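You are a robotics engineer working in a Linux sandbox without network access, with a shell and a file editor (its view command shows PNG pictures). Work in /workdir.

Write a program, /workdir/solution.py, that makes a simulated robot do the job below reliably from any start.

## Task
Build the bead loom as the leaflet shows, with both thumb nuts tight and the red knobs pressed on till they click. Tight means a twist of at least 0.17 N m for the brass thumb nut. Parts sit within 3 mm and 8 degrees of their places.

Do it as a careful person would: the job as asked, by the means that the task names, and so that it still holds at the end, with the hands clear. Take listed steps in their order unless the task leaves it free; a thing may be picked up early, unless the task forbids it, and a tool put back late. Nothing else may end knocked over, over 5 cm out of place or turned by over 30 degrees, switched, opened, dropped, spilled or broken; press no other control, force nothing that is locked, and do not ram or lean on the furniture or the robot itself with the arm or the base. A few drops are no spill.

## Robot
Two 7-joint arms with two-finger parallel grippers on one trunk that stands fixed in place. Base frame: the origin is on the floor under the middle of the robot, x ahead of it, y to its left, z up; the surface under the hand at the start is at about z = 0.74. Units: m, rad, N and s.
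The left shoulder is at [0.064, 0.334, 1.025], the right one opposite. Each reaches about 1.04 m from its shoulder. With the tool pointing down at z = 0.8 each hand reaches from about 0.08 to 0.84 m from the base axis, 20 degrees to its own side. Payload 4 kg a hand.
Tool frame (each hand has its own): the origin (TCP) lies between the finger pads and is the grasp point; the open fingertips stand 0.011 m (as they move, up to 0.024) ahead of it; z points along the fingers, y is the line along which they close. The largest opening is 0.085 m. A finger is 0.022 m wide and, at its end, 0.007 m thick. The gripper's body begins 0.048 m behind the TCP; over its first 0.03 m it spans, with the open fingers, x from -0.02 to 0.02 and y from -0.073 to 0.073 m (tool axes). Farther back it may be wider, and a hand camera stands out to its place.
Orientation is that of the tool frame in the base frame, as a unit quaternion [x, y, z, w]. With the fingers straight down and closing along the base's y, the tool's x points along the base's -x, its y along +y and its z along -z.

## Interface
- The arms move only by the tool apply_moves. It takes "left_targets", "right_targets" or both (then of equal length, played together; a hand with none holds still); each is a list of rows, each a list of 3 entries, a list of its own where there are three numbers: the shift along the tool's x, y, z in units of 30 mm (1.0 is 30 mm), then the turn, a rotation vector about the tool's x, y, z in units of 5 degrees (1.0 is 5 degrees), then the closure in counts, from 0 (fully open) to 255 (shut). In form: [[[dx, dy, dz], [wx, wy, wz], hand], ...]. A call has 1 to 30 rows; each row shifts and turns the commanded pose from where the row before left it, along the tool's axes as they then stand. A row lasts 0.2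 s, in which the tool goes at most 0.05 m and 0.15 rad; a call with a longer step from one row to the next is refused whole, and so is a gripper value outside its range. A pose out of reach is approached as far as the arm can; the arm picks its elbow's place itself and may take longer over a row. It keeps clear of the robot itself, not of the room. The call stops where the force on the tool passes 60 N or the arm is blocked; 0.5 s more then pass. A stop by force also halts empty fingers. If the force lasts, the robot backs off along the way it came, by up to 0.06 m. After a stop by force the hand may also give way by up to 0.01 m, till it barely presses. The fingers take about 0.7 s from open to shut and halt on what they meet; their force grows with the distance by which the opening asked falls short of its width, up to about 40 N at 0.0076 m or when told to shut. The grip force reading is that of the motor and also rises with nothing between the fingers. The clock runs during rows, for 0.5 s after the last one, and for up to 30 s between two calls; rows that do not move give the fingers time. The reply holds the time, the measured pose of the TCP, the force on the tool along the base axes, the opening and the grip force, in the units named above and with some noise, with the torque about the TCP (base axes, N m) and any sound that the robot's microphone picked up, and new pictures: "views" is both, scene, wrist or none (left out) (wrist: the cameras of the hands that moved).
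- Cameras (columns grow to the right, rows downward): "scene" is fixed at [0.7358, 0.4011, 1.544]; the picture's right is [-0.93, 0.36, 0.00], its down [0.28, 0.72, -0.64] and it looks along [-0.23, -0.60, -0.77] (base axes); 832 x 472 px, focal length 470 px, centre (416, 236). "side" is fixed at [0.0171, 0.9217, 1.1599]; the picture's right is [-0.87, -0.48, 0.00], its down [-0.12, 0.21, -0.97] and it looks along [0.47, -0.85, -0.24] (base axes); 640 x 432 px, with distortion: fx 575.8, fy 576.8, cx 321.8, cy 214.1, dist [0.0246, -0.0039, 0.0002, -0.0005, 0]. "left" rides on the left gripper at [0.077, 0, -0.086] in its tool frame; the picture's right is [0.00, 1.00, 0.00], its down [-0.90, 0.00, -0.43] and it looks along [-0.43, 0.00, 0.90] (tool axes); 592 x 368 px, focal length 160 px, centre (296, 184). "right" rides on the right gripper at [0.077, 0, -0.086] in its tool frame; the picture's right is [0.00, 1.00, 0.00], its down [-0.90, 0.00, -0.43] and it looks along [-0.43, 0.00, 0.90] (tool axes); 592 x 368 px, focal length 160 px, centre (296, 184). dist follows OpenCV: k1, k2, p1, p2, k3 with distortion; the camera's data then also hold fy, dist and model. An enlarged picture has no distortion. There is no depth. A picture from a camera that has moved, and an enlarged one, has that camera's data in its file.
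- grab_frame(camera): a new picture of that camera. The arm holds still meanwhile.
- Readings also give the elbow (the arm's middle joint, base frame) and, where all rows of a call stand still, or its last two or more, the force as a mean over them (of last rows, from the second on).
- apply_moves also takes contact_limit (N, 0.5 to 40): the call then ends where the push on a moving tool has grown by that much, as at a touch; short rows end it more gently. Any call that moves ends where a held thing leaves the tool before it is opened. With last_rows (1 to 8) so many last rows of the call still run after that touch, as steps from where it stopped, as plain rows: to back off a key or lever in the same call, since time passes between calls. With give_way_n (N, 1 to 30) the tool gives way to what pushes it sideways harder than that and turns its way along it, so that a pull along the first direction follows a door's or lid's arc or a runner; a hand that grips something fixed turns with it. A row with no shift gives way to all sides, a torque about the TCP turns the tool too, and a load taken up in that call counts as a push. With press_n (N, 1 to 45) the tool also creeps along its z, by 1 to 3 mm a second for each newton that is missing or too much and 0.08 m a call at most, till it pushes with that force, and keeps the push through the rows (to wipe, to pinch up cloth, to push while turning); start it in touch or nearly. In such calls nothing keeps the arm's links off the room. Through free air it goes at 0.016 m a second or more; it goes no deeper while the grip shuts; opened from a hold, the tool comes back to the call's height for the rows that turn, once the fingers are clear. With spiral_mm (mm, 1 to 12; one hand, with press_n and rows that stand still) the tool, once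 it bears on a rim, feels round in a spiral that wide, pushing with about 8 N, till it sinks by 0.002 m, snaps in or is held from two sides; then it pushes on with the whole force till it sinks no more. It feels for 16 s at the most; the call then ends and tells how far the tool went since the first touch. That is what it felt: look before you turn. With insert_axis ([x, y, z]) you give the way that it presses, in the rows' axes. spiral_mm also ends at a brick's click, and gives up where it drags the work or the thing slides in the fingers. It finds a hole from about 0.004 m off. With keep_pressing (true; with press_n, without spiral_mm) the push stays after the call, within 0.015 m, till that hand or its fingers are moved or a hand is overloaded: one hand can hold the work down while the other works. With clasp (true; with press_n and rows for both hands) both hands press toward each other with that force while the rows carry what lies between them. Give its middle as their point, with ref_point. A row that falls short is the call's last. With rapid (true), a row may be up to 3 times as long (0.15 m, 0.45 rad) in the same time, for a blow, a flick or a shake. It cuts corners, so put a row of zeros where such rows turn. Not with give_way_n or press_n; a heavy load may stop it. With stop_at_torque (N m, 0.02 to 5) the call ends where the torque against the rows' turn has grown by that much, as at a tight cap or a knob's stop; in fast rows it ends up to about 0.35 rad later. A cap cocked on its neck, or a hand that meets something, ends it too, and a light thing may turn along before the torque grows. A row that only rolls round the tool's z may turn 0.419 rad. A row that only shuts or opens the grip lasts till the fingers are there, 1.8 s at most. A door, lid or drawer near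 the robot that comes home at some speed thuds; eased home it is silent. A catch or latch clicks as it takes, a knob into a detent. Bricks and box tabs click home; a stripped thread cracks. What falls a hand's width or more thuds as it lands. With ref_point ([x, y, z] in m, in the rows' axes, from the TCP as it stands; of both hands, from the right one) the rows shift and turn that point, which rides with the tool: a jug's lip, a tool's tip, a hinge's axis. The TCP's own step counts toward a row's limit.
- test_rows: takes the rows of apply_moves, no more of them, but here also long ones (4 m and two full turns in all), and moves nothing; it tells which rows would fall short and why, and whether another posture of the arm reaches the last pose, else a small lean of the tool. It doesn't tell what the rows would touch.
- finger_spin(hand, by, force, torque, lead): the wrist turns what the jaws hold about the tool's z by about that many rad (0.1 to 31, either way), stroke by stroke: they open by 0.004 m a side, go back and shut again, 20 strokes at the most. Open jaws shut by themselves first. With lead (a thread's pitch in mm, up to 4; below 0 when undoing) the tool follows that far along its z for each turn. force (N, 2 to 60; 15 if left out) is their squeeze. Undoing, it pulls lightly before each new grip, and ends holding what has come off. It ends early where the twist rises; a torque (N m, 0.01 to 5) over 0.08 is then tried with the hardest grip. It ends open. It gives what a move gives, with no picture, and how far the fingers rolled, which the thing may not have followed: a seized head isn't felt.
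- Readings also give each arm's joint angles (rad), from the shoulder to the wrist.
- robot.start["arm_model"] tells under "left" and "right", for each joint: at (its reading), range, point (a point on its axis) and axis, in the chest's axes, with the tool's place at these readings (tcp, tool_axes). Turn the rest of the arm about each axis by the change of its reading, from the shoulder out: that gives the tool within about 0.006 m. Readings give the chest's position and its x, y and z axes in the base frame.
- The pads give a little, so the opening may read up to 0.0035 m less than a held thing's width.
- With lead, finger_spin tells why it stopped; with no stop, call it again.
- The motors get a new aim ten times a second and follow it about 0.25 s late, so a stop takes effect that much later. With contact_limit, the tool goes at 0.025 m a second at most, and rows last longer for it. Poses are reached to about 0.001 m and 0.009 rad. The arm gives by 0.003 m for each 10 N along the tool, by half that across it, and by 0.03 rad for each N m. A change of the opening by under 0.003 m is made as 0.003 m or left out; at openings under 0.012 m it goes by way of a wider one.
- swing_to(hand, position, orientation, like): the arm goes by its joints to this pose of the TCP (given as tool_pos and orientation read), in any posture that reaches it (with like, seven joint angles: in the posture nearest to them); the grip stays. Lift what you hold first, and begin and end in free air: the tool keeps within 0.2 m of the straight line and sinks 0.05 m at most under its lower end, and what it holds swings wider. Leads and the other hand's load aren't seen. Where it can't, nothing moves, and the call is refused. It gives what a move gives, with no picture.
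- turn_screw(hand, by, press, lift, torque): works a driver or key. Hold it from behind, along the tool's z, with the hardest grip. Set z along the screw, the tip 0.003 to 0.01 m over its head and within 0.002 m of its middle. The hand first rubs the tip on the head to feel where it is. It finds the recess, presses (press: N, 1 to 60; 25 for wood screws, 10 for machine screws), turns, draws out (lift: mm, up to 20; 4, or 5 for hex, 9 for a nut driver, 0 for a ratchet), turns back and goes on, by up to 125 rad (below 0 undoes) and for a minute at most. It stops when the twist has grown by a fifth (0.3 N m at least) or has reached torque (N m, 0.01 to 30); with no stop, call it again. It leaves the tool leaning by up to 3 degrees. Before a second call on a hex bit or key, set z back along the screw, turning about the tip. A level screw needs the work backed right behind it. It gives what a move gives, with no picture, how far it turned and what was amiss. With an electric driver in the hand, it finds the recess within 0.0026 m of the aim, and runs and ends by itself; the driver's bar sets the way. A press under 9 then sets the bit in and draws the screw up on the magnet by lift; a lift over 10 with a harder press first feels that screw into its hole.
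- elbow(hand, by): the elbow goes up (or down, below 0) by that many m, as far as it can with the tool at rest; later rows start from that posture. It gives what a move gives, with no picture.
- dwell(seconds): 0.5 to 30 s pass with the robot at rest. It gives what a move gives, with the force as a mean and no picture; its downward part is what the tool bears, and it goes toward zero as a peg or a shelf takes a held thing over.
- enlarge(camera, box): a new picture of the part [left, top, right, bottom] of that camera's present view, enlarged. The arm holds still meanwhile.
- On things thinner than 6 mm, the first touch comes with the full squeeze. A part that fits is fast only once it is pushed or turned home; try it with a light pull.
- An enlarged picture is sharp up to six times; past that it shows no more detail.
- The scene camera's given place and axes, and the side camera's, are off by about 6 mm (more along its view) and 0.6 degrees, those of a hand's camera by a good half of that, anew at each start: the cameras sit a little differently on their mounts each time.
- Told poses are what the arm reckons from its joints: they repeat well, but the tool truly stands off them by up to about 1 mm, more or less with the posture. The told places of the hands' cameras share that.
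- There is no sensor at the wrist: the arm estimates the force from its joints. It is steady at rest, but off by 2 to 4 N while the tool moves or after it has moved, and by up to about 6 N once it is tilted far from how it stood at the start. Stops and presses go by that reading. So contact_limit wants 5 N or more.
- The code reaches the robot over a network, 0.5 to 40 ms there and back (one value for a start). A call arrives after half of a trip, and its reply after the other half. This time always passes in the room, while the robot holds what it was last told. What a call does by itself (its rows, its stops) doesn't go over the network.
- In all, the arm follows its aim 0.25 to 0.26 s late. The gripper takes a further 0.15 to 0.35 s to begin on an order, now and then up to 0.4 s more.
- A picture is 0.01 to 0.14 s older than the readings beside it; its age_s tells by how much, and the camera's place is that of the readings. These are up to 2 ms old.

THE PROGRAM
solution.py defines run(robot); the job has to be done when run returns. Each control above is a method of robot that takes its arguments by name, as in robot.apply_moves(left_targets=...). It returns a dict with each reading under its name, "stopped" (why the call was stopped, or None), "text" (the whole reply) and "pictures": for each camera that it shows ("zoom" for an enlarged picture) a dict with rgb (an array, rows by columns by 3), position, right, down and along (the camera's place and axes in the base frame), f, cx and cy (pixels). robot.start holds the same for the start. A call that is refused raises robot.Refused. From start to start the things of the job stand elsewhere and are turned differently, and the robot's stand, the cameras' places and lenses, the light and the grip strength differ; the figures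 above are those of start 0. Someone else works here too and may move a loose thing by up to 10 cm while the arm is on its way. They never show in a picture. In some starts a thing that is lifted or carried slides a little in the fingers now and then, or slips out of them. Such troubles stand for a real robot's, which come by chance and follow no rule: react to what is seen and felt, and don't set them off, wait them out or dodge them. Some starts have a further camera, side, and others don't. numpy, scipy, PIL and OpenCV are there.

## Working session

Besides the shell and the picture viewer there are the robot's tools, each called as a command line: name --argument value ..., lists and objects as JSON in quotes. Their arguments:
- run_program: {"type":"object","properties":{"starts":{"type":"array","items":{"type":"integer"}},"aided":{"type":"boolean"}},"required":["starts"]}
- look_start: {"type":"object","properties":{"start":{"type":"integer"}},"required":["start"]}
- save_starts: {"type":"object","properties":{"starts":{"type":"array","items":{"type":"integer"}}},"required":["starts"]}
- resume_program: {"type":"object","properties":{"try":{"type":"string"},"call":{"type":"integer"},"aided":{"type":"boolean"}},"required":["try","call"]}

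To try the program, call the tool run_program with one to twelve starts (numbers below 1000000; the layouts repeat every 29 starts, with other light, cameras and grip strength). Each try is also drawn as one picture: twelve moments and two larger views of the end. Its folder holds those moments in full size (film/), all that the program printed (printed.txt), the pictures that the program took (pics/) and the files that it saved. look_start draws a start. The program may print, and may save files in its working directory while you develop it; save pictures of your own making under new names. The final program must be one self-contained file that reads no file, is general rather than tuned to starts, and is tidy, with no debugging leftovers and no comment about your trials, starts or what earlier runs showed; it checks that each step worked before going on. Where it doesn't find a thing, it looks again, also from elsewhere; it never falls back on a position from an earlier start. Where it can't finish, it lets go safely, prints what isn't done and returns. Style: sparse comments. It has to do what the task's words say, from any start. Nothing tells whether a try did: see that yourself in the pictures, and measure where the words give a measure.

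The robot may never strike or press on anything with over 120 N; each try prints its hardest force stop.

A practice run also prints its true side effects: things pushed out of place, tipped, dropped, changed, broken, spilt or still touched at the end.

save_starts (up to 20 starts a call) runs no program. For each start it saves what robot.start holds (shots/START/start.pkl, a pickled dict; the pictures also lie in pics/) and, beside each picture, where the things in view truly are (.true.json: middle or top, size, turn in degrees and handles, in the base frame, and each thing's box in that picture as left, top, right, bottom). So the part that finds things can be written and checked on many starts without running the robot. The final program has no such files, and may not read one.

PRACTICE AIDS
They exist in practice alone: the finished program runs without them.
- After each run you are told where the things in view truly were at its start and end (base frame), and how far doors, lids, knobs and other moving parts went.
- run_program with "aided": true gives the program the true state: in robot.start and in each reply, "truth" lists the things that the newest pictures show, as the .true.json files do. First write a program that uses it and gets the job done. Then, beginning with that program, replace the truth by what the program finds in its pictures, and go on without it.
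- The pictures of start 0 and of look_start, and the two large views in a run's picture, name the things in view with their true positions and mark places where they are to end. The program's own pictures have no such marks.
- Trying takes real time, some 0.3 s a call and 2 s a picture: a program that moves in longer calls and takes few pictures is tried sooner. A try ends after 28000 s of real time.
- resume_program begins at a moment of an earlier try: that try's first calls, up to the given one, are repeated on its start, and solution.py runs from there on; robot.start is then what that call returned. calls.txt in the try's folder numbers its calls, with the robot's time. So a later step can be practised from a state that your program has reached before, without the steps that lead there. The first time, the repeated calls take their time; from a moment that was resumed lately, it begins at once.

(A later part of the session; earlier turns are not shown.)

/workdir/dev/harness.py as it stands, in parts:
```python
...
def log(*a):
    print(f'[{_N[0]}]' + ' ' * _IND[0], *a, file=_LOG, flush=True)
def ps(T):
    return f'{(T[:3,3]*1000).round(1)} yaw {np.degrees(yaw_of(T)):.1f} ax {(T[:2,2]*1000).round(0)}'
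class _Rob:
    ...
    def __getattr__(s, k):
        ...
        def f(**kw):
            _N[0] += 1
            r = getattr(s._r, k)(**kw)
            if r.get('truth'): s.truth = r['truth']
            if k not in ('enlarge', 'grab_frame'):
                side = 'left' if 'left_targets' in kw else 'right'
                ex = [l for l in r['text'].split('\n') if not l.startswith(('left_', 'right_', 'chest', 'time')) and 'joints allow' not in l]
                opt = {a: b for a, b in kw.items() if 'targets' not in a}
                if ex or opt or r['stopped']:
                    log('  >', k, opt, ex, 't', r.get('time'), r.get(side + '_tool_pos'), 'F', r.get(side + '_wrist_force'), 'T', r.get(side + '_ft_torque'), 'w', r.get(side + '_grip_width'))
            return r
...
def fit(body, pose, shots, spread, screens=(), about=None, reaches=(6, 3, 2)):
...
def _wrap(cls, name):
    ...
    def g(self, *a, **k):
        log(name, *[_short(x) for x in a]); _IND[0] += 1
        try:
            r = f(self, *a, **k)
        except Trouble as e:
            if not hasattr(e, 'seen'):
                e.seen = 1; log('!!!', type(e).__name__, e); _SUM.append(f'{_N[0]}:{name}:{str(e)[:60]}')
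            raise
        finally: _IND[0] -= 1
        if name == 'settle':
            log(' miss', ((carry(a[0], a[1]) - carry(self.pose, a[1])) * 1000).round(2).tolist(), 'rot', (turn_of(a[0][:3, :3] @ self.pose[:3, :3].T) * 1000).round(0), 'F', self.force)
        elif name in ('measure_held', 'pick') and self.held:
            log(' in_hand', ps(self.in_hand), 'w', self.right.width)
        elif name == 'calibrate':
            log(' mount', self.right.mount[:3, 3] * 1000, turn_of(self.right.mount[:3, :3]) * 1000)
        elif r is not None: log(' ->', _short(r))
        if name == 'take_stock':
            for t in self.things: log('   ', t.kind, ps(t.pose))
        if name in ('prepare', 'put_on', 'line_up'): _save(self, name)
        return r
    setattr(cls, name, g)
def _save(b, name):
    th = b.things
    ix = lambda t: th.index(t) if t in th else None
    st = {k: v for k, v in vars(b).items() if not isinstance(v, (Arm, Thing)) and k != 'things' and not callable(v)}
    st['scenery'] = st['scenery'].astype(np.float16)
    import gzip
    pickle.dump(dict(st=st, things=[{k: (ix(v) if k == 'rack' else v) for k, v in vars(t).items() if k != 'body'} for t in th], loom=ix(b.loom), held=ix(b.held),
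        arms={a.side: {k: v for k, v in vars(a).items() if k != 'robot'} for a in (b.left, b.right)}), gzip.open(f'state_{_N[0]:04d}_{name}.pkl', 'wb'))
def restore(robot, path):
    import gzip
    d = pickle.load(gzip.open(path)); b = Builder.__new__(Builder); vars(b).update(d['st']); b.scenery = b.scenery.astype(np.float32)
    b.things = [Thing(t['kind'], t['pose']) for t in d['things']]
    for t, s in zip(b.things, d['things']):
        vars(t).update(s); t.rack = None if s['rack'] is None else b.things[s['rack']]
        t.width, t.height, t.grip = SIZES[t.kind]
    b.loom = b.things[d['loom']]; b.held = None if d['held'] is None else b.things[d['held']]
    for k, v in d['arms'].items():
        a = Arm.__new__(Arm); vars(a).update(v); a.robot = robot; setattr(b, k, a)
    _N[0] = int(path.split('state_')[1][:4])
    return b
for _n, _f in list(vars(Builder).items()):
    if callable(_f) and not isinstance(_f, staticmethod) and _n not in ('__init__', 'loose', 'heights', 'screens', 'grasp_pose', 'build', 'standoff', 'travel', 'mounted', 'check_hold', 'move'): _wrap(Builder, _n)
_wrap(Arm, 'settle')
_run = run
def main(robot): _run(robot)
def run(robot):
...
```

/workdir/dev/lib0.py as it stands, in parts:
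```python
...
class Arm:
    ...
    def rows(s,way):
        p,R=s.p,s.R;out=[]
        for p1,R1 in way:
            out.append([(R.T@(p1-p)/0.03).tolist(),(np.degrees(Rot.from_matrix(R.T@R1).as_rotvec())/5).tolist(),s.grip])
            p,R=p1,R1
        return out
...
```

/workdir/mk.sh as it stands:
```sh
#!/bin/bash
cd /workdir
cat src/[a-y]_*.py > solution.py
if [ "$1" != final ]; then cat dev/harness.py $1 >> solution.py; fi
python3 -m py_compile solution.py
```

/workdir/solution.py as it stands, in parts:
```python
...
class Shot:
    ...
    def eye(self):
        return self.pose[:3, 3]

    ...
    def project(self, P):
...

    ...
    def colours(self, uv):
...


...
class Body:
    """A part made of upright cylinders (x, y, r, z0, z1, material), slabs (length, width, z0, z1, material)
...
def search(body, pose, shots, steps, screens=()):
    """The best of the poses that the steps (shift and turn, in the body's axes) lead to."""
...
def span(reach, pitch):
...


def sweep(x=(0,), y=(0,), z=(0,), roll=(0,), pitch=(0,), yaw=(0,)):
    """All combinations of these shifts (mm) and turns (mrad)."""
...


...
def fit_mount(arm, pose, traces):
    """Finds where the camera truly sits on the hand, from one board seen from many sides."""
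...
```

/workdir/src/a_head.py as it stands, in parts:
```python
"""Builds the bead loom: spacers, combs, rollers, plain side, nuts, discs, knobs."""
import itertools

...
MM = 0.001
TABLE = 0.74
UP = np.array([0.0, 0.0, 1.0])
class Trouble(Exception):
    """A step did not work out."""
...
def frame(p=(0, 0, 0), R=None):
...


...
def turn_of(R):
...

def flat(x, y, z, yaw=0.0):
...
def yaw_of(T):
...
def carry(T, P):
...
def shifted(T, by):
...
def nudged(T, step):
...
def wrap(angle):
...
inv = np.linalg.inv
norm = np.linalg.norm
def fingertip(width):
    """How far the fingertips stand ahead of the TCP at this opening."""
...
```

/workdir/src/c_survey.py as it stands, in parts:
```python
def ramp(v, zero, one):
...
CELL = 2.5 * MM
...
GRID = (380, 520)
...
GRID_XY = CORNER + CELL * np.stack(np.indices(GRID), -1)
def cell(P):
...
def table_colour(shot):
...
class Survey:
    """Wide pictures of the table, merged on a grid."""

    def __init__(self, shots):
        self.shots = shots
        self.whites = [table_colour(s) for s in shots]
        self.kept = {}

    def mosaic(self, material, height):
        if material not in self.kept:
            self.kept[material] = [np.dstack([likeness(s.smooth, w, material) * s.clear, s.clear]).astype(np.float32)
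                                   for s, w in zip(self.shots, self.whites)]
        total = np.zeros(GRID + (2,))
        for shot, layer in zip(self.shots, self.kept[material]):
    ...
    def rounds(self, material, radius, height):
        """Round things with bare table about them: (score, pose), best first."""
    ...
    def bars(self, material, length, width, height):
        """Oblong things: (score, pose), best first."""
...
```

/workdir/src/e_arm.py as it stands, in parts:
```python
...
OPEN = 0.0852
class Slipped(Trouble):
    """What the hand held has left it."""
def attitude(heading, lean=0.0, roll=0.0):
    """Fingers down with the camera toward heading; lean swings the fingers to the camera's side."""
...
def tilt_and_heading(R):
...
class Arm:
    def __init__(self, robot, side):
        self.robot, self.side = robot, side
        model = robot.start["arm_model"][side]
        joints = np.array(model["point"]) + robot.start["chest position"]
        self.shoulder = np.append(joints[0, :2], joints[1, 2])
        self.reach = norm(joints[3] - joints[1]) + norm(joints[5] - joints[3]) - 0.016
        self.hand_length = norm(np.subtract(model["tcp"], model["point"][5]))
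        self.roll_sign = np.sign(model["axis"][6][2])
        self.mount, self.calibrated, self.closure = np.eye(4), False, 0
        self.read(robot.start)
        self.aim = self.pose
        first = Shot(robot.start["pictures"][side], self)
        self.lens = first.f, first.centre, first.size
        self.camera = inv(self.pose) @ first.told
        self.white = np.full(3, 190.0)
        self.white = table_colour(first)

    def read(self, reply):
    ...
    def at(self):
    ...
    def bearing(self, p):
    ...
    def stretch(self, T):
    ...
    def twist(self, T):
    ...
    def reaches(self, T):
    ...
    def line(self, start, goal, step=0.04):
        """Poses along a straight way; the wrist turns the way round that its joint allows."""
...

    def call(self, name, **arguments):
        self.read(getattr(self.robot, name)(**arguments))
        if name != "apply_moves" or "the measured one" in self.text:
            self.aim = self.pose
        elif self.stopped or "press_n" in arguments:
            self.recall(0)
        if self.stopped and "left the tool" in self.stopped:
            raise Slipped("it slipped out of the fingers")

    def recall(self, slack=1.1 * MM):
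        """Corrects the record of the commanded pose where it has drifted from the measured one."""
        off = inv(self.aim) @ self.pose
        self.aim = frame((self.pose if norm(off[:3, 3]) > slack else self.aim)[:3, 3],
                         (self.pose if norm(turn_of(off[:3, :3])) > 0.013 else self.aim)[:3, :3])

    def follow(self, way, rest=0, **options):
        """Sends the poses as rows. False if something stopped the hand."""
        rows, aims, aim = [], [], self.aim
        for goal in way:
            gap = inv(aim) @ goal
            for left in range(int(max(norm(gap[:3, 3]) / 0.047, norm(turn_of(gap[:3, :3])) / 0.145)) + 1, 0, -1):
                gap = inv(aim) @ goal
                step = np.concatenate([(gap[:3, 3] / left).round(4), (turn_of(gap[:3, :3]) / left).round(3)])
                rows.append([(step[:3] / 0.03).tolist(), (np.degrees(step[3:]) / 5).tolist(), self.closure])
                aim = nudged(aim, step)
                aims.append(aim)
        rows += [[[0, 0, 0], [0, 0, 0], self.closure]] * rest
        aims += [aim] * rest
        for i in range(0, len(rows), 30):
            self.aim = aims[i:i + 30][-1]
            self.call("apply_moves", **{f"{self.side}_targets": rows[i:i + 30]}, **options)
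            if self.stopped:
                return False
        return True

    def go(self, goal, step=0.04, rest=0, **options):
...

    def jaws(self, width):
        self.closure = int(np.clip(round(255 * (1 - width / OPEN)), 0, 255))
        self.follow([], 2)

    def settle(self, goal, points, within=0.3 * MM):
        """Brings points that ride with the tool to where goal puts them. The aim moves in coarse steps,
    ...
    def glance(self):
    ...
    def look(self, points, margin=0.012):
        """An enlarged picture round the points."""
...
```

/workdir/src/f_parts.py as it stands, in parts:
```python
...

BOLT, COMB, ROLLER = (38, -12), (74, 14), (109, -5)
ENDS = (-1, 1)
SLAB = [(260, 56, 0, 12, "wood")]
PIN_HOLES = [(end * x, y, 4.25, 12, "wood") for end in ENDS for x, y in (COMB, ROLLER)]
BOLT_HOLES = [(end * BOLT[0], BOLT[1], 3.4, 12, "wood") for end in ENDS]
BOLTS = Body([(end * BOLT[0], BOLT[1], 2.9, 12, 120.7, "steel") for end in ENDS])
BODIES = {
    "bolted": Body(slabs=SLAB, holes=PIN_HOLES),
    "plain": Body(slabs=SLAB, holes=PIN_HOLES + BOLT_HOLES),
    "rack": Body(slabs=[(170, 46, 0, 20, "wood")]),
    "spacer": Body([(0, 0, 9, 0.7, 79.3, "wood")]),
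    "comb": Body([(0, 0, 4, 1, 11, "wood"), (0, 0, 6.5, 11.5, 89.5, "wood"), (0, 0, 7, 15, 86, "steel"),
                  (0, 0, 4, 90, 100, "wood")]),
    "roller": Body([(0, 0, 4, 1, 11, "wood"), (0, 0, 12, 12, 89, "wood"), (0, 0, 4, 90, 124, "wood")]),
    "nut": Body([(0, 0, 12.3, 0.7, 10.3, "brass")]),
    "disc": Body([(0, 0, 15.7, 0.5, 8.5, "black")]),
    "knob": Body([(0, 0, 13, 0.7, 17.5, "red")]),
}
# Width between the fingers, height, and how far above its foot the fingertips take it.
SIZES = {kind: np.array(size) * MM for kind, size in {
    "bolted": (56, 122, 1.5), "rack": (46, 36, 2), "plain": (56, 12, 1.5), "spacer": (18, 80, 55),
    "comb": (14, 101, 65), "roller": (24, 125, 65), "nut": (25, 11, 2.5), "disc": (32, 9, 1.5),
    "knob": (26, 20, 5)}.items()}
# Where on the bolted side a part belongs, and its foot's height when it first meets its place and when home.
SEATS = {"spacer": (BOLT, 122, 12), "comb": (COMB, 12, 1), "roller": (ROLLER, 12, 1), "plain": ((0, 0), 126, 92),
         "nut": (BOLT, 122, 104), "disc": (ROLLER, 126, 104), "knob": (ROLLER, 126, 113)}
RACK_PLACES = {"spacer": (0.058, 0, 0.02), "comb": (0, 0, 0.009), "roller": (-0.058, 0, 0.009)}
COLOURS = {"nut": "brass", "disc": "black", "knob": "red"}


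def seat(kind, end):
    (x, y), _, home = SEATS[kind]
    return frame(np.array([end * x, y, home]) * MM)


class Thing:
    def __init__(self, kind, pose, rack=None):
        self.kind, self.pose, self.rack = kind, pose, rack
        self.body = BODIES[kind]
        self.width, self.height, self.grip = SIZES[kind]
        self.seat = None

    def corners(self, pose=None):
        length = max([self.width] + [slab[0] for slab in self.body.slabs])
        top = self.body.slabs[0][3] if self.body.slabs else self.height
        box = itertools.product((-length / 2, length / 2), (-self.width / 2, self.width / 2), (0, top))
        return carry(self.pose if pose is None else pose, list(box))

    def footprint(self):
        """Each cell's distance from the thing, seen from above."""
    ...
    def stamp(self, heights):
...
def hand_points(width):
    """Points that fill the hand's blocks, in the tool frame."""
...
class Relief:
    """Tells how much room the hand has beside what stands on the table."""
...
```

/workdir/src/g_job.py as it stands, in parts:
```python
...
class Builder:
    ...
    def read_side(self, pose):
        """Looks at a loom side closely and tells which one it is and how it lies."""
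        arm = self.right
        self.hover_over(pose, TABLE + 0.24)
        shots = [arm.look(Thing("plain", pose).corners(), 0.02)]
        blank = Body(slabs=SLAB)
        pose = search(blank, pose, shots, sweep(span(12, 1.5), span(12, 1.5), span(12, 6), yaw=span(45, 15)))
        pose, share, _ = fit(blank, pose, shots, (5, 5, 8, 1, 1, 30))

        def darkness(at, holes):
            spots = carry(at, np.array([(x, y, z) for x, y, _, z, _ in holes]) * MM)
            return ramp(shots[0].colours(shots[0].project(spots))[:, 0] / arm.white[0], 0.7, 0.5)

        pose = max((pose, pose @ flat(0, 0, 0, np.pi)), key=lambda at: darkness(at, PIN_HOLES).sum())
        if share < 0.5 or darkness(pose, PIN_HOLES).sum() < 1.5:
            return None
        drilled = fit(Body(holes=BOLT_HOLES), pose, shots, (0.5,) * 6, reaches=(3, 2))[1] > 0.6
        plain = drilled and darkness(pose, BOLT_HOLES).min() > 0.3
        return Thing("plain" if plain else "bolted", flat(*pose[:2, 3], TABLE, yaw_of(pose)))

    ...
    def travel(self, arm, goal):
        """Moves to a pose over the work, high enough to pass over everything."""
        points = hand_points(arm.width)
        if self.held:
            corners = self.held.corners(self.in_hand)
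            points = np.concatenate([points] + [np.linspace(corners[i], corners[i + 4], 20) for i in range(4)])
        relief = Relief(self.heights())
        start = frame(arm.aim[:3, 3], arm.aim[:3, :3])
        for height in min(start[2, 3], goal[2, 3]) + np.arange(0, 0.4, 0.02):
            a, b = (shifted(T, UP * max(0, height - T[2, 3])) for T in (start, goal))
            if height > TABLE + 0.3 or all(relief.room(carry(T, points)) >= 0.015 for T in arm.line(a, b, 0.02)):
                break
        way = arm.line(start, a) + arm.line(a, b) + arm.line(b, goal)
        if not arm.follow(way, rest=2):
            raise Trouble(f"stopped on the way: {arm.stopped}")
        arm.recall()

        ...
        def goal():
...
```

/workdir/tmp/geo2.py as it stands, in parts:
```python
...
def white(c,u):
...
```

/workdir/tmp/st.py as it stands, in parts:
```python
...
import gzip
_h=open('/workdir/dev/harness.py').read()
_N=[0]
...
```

View /workdir/tmp/t.png

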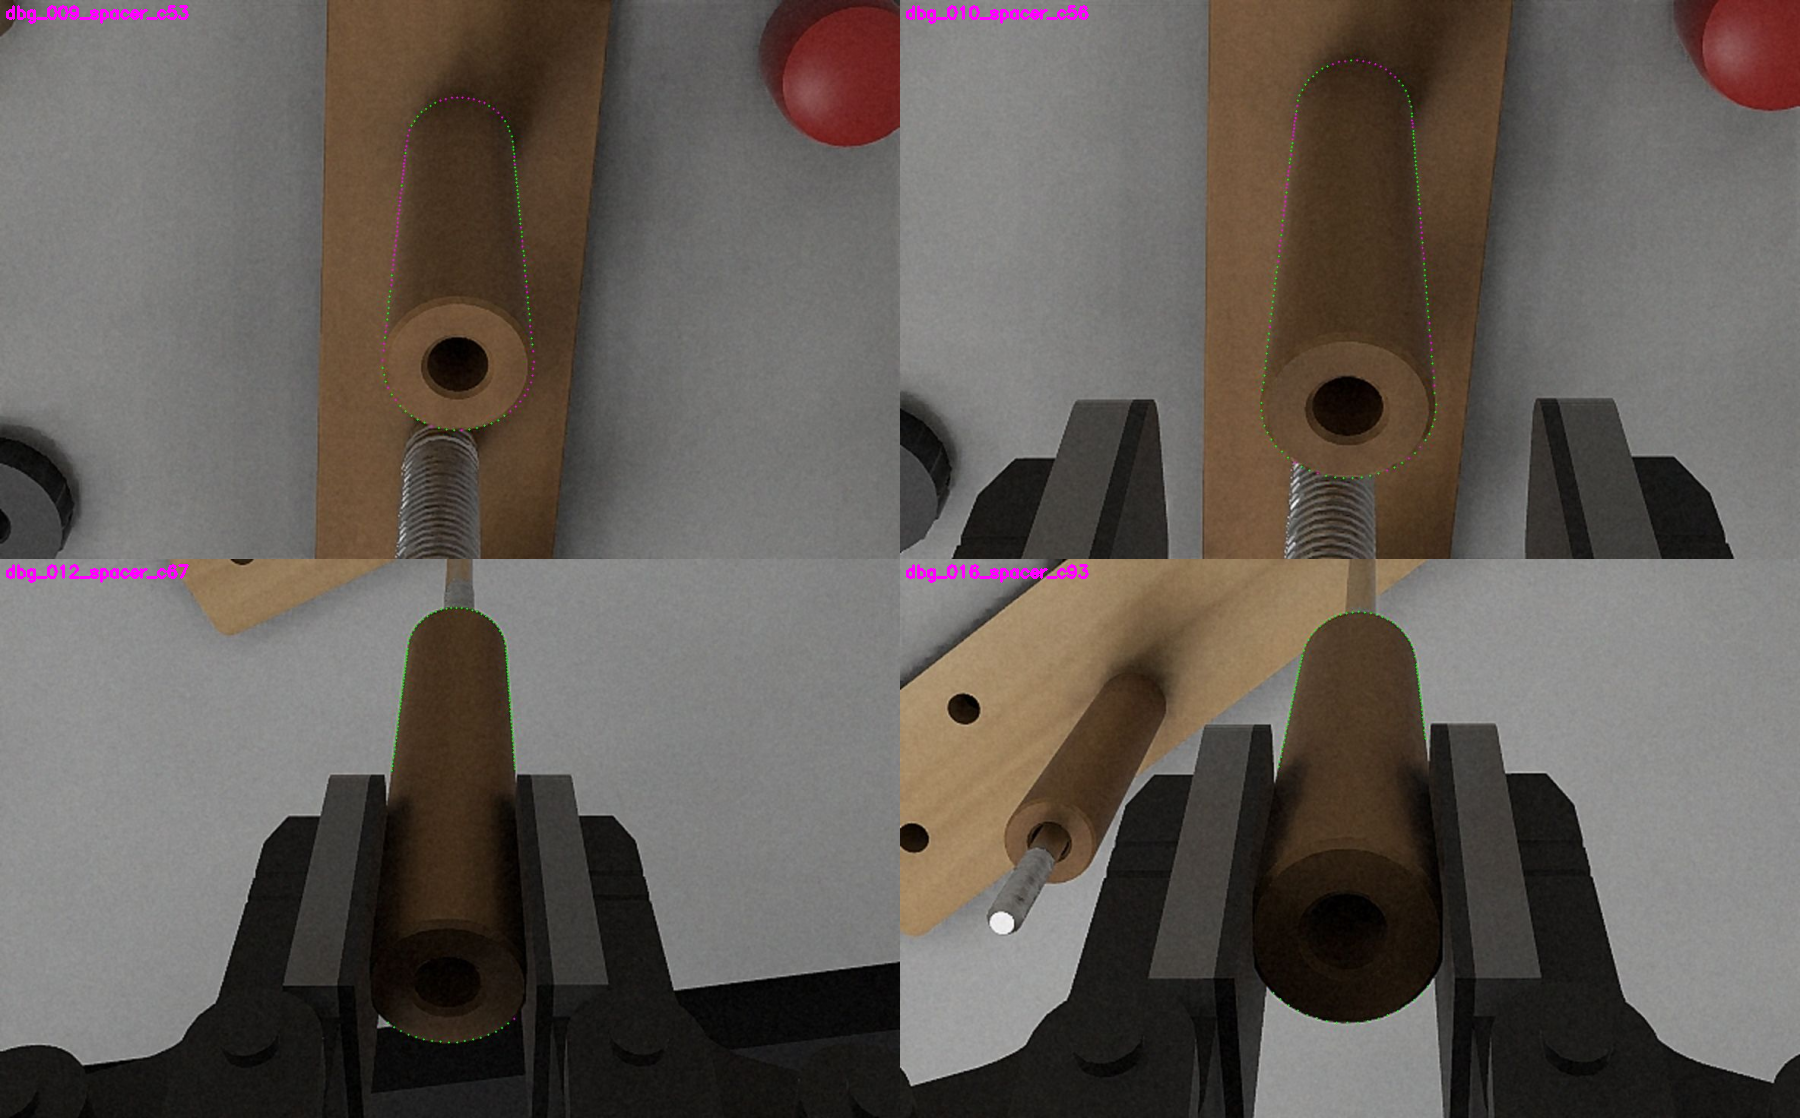

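```bash
cd /workdir && cp -r src src_v1 && python3 - <<'E'
s=open('src/e_arm.py').read()
s=s.replace('''        self.mount, self.calibrated, self.closure = np.eye(4), False, 0
''','''        self.mount, self.calibrated = np.eye(4), False
        self.closure, self.load, self.clicks = 0, None, 0
''')
a=s.index('    def call('); b=s.index('    def recall')
s=s[:a]+'''    def send(self, rows, **options):
        self.read(self.robot.apply_moves(**{f"{self.side}_targets": rows}, **options))
        self.clicks += "click" in self.text
        if "the measured one" in self.text:
            self.aim = self.pose
        elif self.stopped or "press_n" in options:
            self.recall(0)
        if self.load and self.width < self.load.width - 0.005:
            raise Slipped(f"the {self.load.name} slipped out of the fingers")

'''+s[b:]
s=s.replace('''            self.call("apply_moves", **{f"{self.side}_targets": rows[i:i + 30]}, **options)
''','''            self.send(rows[i:i + 30], **options)
''')
s=s.replace('''                rows.append([(step[:3] / 0.03).tolist(), (np.degrees(step[3:]) / 5).tolist(), self.closure])
''','''                rows.append(self.row(step))
''')
s=s.replace('''        rows += [[[0, 0, 0], [0, 0, 0], self.closure]] * rest
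''','''        rows += [self.row(np.zeros(6))] * rest
''')
s=s.replace('''    def follow(self''','''    def row(self, step):
        return [(step[:3] / 0.03).tolist(), (np.degrees(step[3:]) / 5).tolist(), self.closure]

    def follow(self''')
s=s.replace('''    def jaws(self''','''    def spin(self, angle, pace, **options):
        """Rolls the tool about its z, clockwise when it points down."""
        count = int(abs(angle) / pace) + 1
        step = np.array([0, 0, 0, 0, 0, round(angle / count, 3)])
        self.aim = nudged(self.aim, count * step)
        self.send([self.row(step)] * count, **options)

    def press(self, newtons, most, until=lambda: False):
        """Pushes straight down with that force, if it meets something within most."""
        idle, start = self.force[2], self.at[2]
        for _ in range(25):
            missing = newtons - (self.force[2] - idle)
            if missing < 1 or until():
                return True
            if start - self.at[2] > most or not self.lift(-np.clip(missing / 3000, MM, 0.004), 1.2 * MM, rest=1):
                break
        return False

    def unload(self):
        self.follow([frame(self.at, self.aim[:3, :3])], 1)

    def jaws(self''')
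open('src/e_arm.py','w').write(s)

s=open('src/f_parts.py').read()
a=s.index('BOLT, COMB'); b=s.index('    def corners')
s=s[:a]+'''BOLT, COMB, ROLLER = (38, -12), (74, 14), (109, -5)
ENDS = (-1, 1)
SLAB = [(260, 56, 0, 12, "wood")]
PIN_HOLES = [(end * x, y, 4.25, 12, "wood") for end in ENDS for x, y in (COMB, ROLLER)]
BOLT_HOLES = [(end * BOLT[0], BOLT[1], 3.4, 12, "wood") for end in ENDS]
BOLTS = Body([(end * BOLT[0], BOLT[1], 2.9, 12, 120.7, "steel") for end in ENDS])
BODIES = {
    "bolted": Body(slabs=SLAB, holes=PIN_HOLES),
    "plain": Body(slabs=SLAB, holes=PIN_HOLES + BOLT_HOLES),
    "rack": Body(slabs=[(170, 46, 0, 20, "wood")]),
    "spacer": Body([(0, 0, 9, 0.7, 79.3, "wood")], holes=[(0, 0, 3.65, 79.3, "wood")]),
    "comb": Body([(0, 0, 4, 1.7, 11, "wood"), (0, 0, 6.3, 11.5, 89.5, "wood"), (0, 0, 7, 15, 86, "steel"),
                  (0, 0, 4, 90, 99.3, "wood")]),
    "roller": Body([(0, 0, 4, 1.7, 11, "wood"), (0, 0, 12, 12, 89, "wood"), (0, 0, 4, 90, 123.5, "wood")]),
    "nut": Body([(0, 0, 12.3, 0.7, 10.3, "brass")]),
    "disc": Body([(0, 0, 15.7, 0.5, 8.5, "black")]),
    "knob": Body([(0, 0, 13, 0.7, 17.5, "red")]),
}
NAMES = {"bolted": "bolted side", "plain": "plain side", "nut": "thumb nut", "disc": "ratchet disc"}
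# Width between the fingers, height, and how far above its foot the fingertips take it.
SIZES = {kind: np.array(size) * MM for kind, size in {
    "bolted": (56, 12, 1.5), "rack": (46, 20, 2), "plain": (56, 12, 1.5), "spacer": (18, 80, 55),
    "comb": (14, 101, 65), "roller": (24, 125, 65), "nut": (25, 11, 2), "disc": (32, 9, 1.5),
    "knob": (26, 20, 4)}.items()}
# Where on the bolted side a part belongs; its foot's height where it first meets its place and when home;
# and how far above home it may come to rest before it is screwed or pressed on.
SEATS = {"spacer": (BOLT, 122, 12, 2), "comb": (COMB, 12, 1, 2), "roller": (ROLLER, 12, 1, 2),
         "plain": ((0, 0), 126, 92, 2), "nut": (BOLT, 122, 104, 10), "disc": (ROLLER, 126, 104, 2),
         "knob": (ROLLER, 126, 113, 8)}
# What a part has to meet, about the middle of its place.
MOUTHS = {"spacer": Body([(0, 0, 2.9, 100, 120.7, "steel")]), "comb": Body(holes=[(0, 0, 4.25, 12, "wood")]),
          "plain": Body([(end * ROLLER[0], ROLLER[1], r, z0, z1, "wood") for end in ENDS
                         for r, z0, z1 in ((12, 13, 90), (4, 91, 124.5))]),
          "disc": Body([(0, 0, 4, 104, 124.5, "wood")], holes=[(0, 0, 2.4, 126, "wood")]),
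          "knob": Body([(0, 0, 4, 113, 124.5, "wood")], holes=[(0, 0, 2.4, 126, "wood")])}
MOUTHS.update(roller=MOUTHS["comb"], nut=Body([(0, 0, 2.9, 104, 120.7, "steel")]))
RACK_PLACES = {"spacer": (0.058, 0, 0.02), "comb": (0, 0, 0.009), "roller": (-0.058, 0, 0.009)}
COLOURS = {"nut": "brass", "disc": "black", "knob": "red"}
STEPS = [(kind, end) for kind in SEATS for end in (ENDS if kind != "plain" else (0,))]


def seat(kind, end):
    (x, y), _, home, _ = SEATS[kind]
    return frame(np.array([end * x, y, home]) * MM)


class Thing:
    def __init__(self, kind, pose, rack=None):
        self.kind, self.pose, self.rack = kind, pose, rack
        self.name, self.body = NAMES.get(kind, kind), BODIES[kind]
        self.width, self.height, self.grip = SIZES[kind]
        self.seat = self.in_hand = None

    @property
    def middle(self):
        return carry(self.pose, UP * self.height / 2)

'''+s[b:]
open('src/f_parts.py','w').write(s)
E
rm src/g_job.py
cat > src/g_bench.py <<'E'
# ---------------------------------------------------------------- what is where

ON_TABLE = (5, 5, 0.15, 0.3, 0.3, 30)
HEADINGS = np.radians(np.arange(0, 360, 10))
OVER_ALL = TABLE + 0.155


class Lost(Trouble):
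    """A thing is not where it was last seen."""

    def __init__(self, thing):
        super().__init__(f"the {thing.name} is not where it was")
        self.thing = thing


class Bench:
    def __init__(self, robot):
        self.robot = robot
        self.left, self.right = Arm(robot, "left"), Arm(robot, "right")
        self.things, self.loom, self.busy = [], None, self.left
        self.scenery, self.bare = np.zeros(GRID, np.float32), np.zeros(GRID, bool)

    def loose(self, kind):
        return [t for t in self.things if t.kind == kind and t.seat is None]

    def top_side(self):
        return next((t for t in self.things if t.kind == "plain" and t.seat is not None), self.loom)

    def note(self, thing, pose):
        """Records a new pose of the thing, and of all that it carries."""
        if thing.seat is not None:
            thing, pose = self.loom, pose @ inv(thing.seat)
        if thing is self.loom:
            pose = flat(*pose[:2, 3], thing.pose[2, 3], yaw_of(pose))
        move = pose @ inv(thing.pose)
        for other in self.things:
            if thing in (other, other.rack) or (thing is self.loom and other.seat is not None):
                other.pose = move @ other.pose

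    def heights(self, but=None):
        heights = self.scenery.copy()
        for thing in self.things:
            if thing.in_hand is None and thing is not but:
                thing.stamp(heights)
        return heights

    def screens(self, *but):
        """What may stand between the right camera and a thing."""
        near = [(t.body, t.pose if t.in_hand is None else self.right.pose @ t.in_hand)
                for t in self.things if t not in but]
        return near + [(BOLTS, self.loom.pose)]

    def travel(self, arm, goal):
        """Moves to a pose over the work, high enough to pass over everything."""
        if self.busy is not arm:
            self.park(self.busy)
            self.busy = arm
        points = hand_points(arm.width)
        if arm.load:
            corners = arm.load.corners(arm.load.in_hand)
            points = np.concatenate([points] + [np.linspace(corners[i], corners[i + 4], 20) for i in range(4)])
        relief, start = Relief(self.heights()), arm.aim
        for height in min(start[2, 3], goal[2, 3]) + np.arange(0, 0.4, 0.02):
            a, b = (shifted(T, UP * max(0, height - T[2, 3])) for T in (start, goal))
            if height > TABLE + 0.3 or all(relief.room(carry(T, points)) >= 0.015 for T in arm.line(a, b, 0.02)):
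                break
        if not arm.follow(arm.line(start, a) + arm.line(a, b) + arm.line(b, goal), rest=2):
            raise Trouble(f"the arm was stopped on its way: {arm.stopped}")
        arm.recall()

    def park(self, arm):
        p = np.array([0.33, 1.55 * arm.shoulder[1], TABLE + 0.34])
        arm.lift(max(0, TABLE + 0.3 - arm.at[2]), 0.04)
        arm.go(frame(p, attitude(arm.bearing(p))))

    def scan(self, shift=0.0):
        """Wide pictures of the whole table."""
        arm, shots = self.right, []
        for i, y in enumerate(np.linspace(-0.72, 0.09, 14) + shift):
            side = y - arm.shoulder[1]
            x = (0.47, 0.57)[i % 2] - 0.25 * max(0, abs(side) - 0.25) + shift
            view = frame((x, y, TABLE + (0.36 if arm.load else 0.29)), attitude(np.pi / 2 + 0.6 * min(0, side)))
            if not shots:
                self.travel(arm, shifted(arm.aim, UP * max(0, view[2, 3] - arm.at[2])))
            arm.go(view, rest=1)
            shots.append(arm.glance())
        return Survey(shots)

    def look_around(self, spot):
        """Enlarged pictures of one stretch of the table, from four sides."""
        arm, shots = self.right, []
        spot = np.append(spot[:2], TABLE)
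        heading, away = arm.bearing(spot), norm((spot - arm.shoulder)[:2])
        over = frame(spot + UP * 0.29, attitude(heading)) @ frame((min(-0.05, arm.reach - 0.04 - away), 0, 0))
        for x, y in ((-0.05, -0.07), (0.04, -0.05), (0.04, 0.05), (-0.05, 0.07)):
            self.travel(arm, over @ frame((x, y, 0)))
            shots.append(arm.look(spot, 0.17))
        return Survey(shots, arm.white)

    def read_side(self, pose):
        """Looks at a loom side closely and tells which one it is and how it lies."""
        arm = self.right
        views = [frame((*pose[:2, 3], TABLE + 0.24), attitude(yaw_of(pose) + end * np.pi / 2)) @ frame((-0.04, 0, 0))
                 for end in ENDS]
        self.travel(arm, min(views, key=arm.twist))
        shots = [arm.look(Thing("plain", pose).corners(), 0.02)]
        blank = Body(slabs=SLAB)
        pose = search(blank, pose, shots, sweep(span(12, 1.5), span(12, 1.5), span(12, 6), yaw=span(45, 15)))
        pose, share, _ = fit(blank, pose, shots, (5, 5, 8, 1, 1, 30))

        def darkness(at, holes):
            spots = carry(at, np.array([(x, y, z) for x, y, _, z, _ in holes]) * MM)
            return ramp(shots[0].colours(shots[0].project(spots))[:, 0] / arm.white[0], 0.7, 0.5)

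        pose = max((pose, pose @ flat(0, 0, 0, np.pi)), key=lambda at: darkness(at, PIN_HOLES).sum())
        if share < 0.5 or darkness(pose, PIN_HOLES).sum() < 1.5:
            return None
        drilled = fit(Body(holes=BOLT_HOLES), pose, shots, (0.5,) * 6, reaches=(3, 2))[1] > 0.75
        plain = drilled and darkness(pose, BOLT_HOLES).min() > 0.3
        return Thing("plain" if plain else "bolted", flat(*pose[:2, 3], TABLE, yaw_of(pose)))

    def calibrate(self, side):
        arm, traces = self.right, []
        middle, screens = side.pose[:3, 3], [(BOLTS, side.pose)]
        for swing, lean, x, y, z in ((1.6, 0, 0.04, 0.04, 0.21), (0.8, 0.35, -0.06, 0, 0.2), (0, 0, 0, -0.06, 0.19),
                                     (-0.8, -0.2, -0.02, 0.03, 0.22), (-1.6, 0, -0.05, 0, 0.19)):
            heading = arm.bearing(middle) + swing
            back = (0.03 + 0.2 * lean) * attitude(heading)[:, 0]
            self.travel(arm, frame(middle + (x, y, z) - back, attitude(heading, lean)))
            shots = [arm.look(carry(side.pose, [(end * x, y, 0.012) for x in (0.04, 0.13) for y in (-0.028, 0.028)]))
                     for end in ENDS]
            pose = search(side.body, side.pose, shots,
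                          sweep(span(15, 1.5), span(15, 1.5), span(15, 3), yaw=span(20, 20)), screens)
            pose = search(side.body, pose, shots,
                          sweep(span(1.5, 0.5), span(1.5, 0.5), span(3, 1), yaw=span(14, 7)), screens)
            pose, share, found = fit(side.body, pose, shots, (2, 2, 2, 2, 2, 10), screens, reaches=(8, 4, 2))
            if share < 0.5:
                raise Lost(side)
            for trace in found:
                trace.own = pose
            traces += found
        side.pose, error = fit_mount(arm, side.pose, traces)
        if error > 2:
            arm.mount = np.eye(4)
            raise Trouble("the views of the bolted side disagree")
        arm.calibrated = True

    def take_stock(self, shift):
        arm, survey = self.right, self.scan(shift)
        arm.white = np.median(survey.whites, 0)
        self.things, self.scenery, sides = [], survey.heights(), {}
        for _, pose in survey.bars("pine", 0.26, 0.056, 0.012)[:4]:
            side = self.read_side(pose) if len(sides) < 2 else None
            if side:
                sides.setdefault(side.kind, side)
        self.things += sides.values()
        for pose in self.racks(survey)[:2]:
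            rack = Thing("rack", pose)
            self.things += [rack] + [Thing(kind, pose @ frame(p), rack) for kind, p in RACK_PLACES.items()]
        for kind, colour in COLOURS.items():
            found = survey.rounds(colour, SIZES[kind][0] / 2, SIZES[kind][1])
            self.things += [Thing(kind, pose) for _, pose in found[:2]]
        for kind in BODIES:
            if len(self.loose(kind)) < (1 if kind in ("bolted", "plain") else 2):
                raise Trouble(f"a {NAMES.get(kind, kind)} was not found")
        self.loom = sides["bolted"]
        self.calibrate(self.loom)
        self.set_scenery(self.scenery)
        among = np.zeros(GRID, np.uint8)
        corners = np.concatenate([t.corners() for t in self.things])
        cv2.fillConvexPoly(among, cv2.convexHull(np.stack(cell(corners)[::-1], 1).astype(np.int32)), 1)
        self.bare = among > 0

    def set_scenery(self, heights):
        """Keeps the heights of all that is not part of the kit. Leaflets go on rising behind their mapped part."""
        self.scenery = ndimage.grey_closing(heights, 9)
        for thing in self.things:
            self.scenery[thing.footprint() < 0.025] = 0
        tall = cv2.dilate((self.scenery > 0.17).astype(np.uint8), np.ones((30, 1), np.uint8), anchor=(0, 29))
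        self.scenery[tall > 0] = 0.27

    @staticmethod
    def racks(survey):
        oak = survey.mosaic("oak", 0.07)
        return [max((pose, pose @ flat(0, 0, 0, np.pi)), key=lambda at: oak[cell(carry(at, RACK_PLACES["spacer"]))])
                for _, pose in survey.bars("oak", 0.17, 0.046, 0.02)]

    def guesses(self, survey, thing):
        """Where the survey shows something like this thing that is not another known thing."""
        if thing.body.slabs:
            length, width, _, top, _ = thing.body.slabs[0]
            lift = 0 if thing.seat is None else thing.seat[2, 3]
            found = survey.bars("oak" if thing.kind == "rack" else "pine", length, width, lift + top)
            poses = [pose @ flat(0, 0, lift, yaw) for _, pose in found for yaw in (0, np.pi)]
        elif thing.kind in COLOURS:
            poses = [pose for _, pose in survey.rounds(COLOURS[thing.kind], thing.width / 2, thing.height)]
        else:
            poses = [rack.pose @ frame(RACK_PLACES[thing.kind]) for rack in self.loose("rack")]
        others = np.array([t.middle for t in self.things if t is not thing and t.width == thing.width])
        return [pose for pose in poses if norm(others - Thing(thing.kind, pose).middle, axis=1).min() > 0.02]

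    def identify(self, survey, thing):
        fits = []
        for pose in self.guesses(survey, thing)[:6]:
            screens = self.screens(thing, *(t for t in self.things if t.rack is thing))
            yaws = span(45, 15) if thing.body.slabs else (0,)
            pose = search(thing.body, pose, survey.shots, sweep(span(8, 1), span(8, 1), yaw=yaws), screens)
            fits.append(fit(thing.body, pose, survey.shots, ON_TABLE, screens, reaches=(3, 2))[:2])
        pose, share = max(fits, key=lambda f: f[1], default=(None, 0))
        if share > 0.5:
            self.note(thing, pose)
            self.scenery[thing.footprint() < 0.008] = 0
        return share > 0.5

    def find(self, thing):
        """Looks for a thing round its last place, then all over the table."""
        if self.identify(self.look_around(thing.middle), thing):
            return
        for pose in self.guesses(self.scan(), thing)[::2 if thing.body.slabs else 1][:3]:
            if self.identify(self.look_around(pose[:3, 3]), thing):
                return
        raise Trouble(f"the {thing.name} was not found")

    def inspect(self, thing, reach, least=0.45):
        """Measures a loose thing from where the right hand is."""
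        shots, screens = [self.right.look(thing.corners(), reach * MM + 0.005)], self.screens(thing)
        about = flat(*thing.middle, yaw_of(thing.pose))
        yaws = span(4 * reach, 10) if thing.body.slabs else (0,)
        pose = search(thing.body, thing.pose, shots, sweep(span(reach, 0.7), span(reach, 0.7), yaw=yaws), screens, about)
        pose, share, _ = fit(thing.body, pose, shots, ON_TABLE, screens, about)
        if share < least:
            raise Lost(thing)
        self.note(thing, pose)


E
cat > src/h_hands.py <<'E'
# ---------------------------------------------------------------- picking up and putting down

Grasp = collections.namedtuple("Grasp", "cost heading lean along play")


def grasp_pose(thing, heading, lean=0.0, along=0.0):
    if thing.body.slabs:
        heading += wrap(2 * (yaw_of(thing.pose) - heading)) / 2
    R, tip = attitude(heading, lean), fingertip(thing.width)
    if thing.kind in RACK_PLACES:
        return frame(carry(thing.pose, UP * (thing.grip + 0.012)) - R[:, 2] * (tip - 0.012), R)
    foot = carry(thing.pose, (along, 0, 0))
    offset = R @ (-np.clip(0.015 * lean, -0.009, 0.009), 0, tip)
    lowest = min((R @ (x, 0, tip))[2] for x in (-0.011, 0.011))
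    return frame((*(foot - offset)[:2], foot[2] + thing.grip - lowest), R)


class Hands(Bench):
    def best_grasp(self, arm, thing, most_lean=None, relief=None):
        """The grasp with the most room and the least lean, or None."""
        if most_lean is None:
            most_lean = 0.5 if thing.kind in RACK_PLACES else 0.125 if thing.body.slabs else 0.375
        relief = relief or Relief(self.heights(thing))
        headings = yaw_of(thing.pose) + np.array([0, np.pi]) if thing.body.slabs else HEADINGS
        alongs = span(0.03, 0.015) if thing.body.slabs else (0,)
        hands = {play: hand_points(thing.width + play) for play in (0.014, 0.007)[:1 + arm.calibrated]}
        options = []
        for heading, lean, along in itertools.product(headings, span(most_lean, 0.125), alongs):
            T = grasp_pose(thing, heading, lean, along)
            if arm.reaches(T) and arm.reaches(shifted(T, UP * 0.025)):
                for play, points in hands.items():
                    room = relief.room(carry(T, points))
                    if room:
                        cost = 0.02 / room + 0.02 / play + 5 * abs(lean) + 80 * abs(along) + 0.15 * arm.twist(T) ** 2
                        options.append(Grasp(cost, heading, lean, along, play))
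        return min(options, default=None)

    def pick(self, arm, thing, grasp):
        def pose(above=0.0):
            return shifted(grasp_pose(thing, grasp.heading, grasp.lean, grasp.along), UP * above)

        clear = thing.height - thing.grip + 0.012
        self.travel(arm, pose(max(clear + 0.02, OVER_ALL + 0.02 - pose()[2, 3])))
        if arm.calibrated:
            arm.jaws(OPEN)
            self.inspect(thing.rack or thing, 10)
        arm.jaws(thing.width + grasp.play)
        reached = arm.go(pose(clear), 0.02, rest=2)
        if arm.calibrated:
            self.inspect(thing, 3, 0.35)
        if not (reached and arm.follow(arm.line(pose(clear + 0.005), pose(), 0.004), contact_limit=10)):
            raise Lost(thing.rack or thing)
        arm.settle(pose(), np.zeros((1, 3)), 0.6 * MM)
        arm.jaws(0)
        if abs(arm.width - thing.width) > 0.004:
            arm.jaws(max(arm.width, thing.width) + grasp.play)
            raise Lost(thing)
        arm.load, thing.in_hand, thing.rack = thing, inv(arm.pose) @ thing.pose, None
        arm.lift(0.025, 0.005)

    def let_go(self, arm, rise=0.05):
        thing = arm.load
        thing.pose = arm.pose @ thing.in_hand
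        arm.load = thing.in_hand = None
        arm.unload()
        arm.jaws(thing.width + 0.01)
        arm.lift(max(thing.height - thing.grip + 0.02, rise), 0.012)

    def free_spots(self, thing):
        """Places with bare table all round them, nearest to the thing first."""
        room = ndimage.distance_transform_edt(self.heights(thing) == 0) * CELL
        spots = GRID_XY[::8, ::8][(self.bare & (room > max(thing.width, thing.height) / 2 + 0.03))[::8, ::8]]
        return spots[np.argsort(norm(spots - thing.middle[:2], axis=1))]

    def ferry(self, thing):
        """Carries an awkwardly placed part to where the right hand can take it straight from above."""
        options = [(self.best_grasp(arm, thing, 0.75), arm) for arm in (self.right, self.left)]
        options = [(grasp.cost + 1.5 * (arm is self.left), grasp, arm) for grasp, arm in options if grasp]
        if not options:
            raise Trouble(f"no hand can get at the {thing.name}")
        _, grasp, arm = min(options, key=lambda o: o[0])
        relief, points = Relief(self.heights(thing)), hand_points(thing.width + 0.014)
        for spot in self.free_spots(thing):
            there = Thing(thing.kind, shifted(thing.pose, (*(spot - thing.middle[:2]), 0)))
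            T = grasp_pose(there, grasp.heading, grasp.lean)
            near = 0.35 < norm(spot - self.right.shoulder[:2]) < self.right.reach - 0.06
            if near and arm.reaches(T) and relief.room(carry(T, points)) >= 0.015:
                break
        else:
            raise Trouble(f"there is no free place for the {thing.name}")
        if not arm.calibrated:
            before = thing.middle
            self.find(thing)
            if norm(thing.middle - before) > 0.015:
                return
        self.pick(arm, thing, grasp)
        self.travel(arm, shifted(T, UP * 0.025))
        arm.go(T, 0.002, contact_limit=10)
        self.let_go(arm)

    def fingertips_on(self, point, leans=(0,)):
        """The pose with the most room in which the shut right fingers touch the point from above."""
        arm, points = self.right, hand_points(0)
        heights = self.heights()
        relief, options = Relief(heights * (heights > point[2] - TABLE + 0.003)), []
        for heading, lean in itertools.product(HEADINGS, leans):
            T = frame(point, attitude(heading, lean)) @ frame((0.011 * np.sign(lean), 0, -fingertip(0)))
            room = relief.room(carry(T, points))
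            if room and arm.reaches(T):
                options.append((0.02 / room + 5 * abs(lean) + 0.15 * arm.twist(T) ** 2, T))
        if not options:
            raise Trouble("the fingertips have no room")
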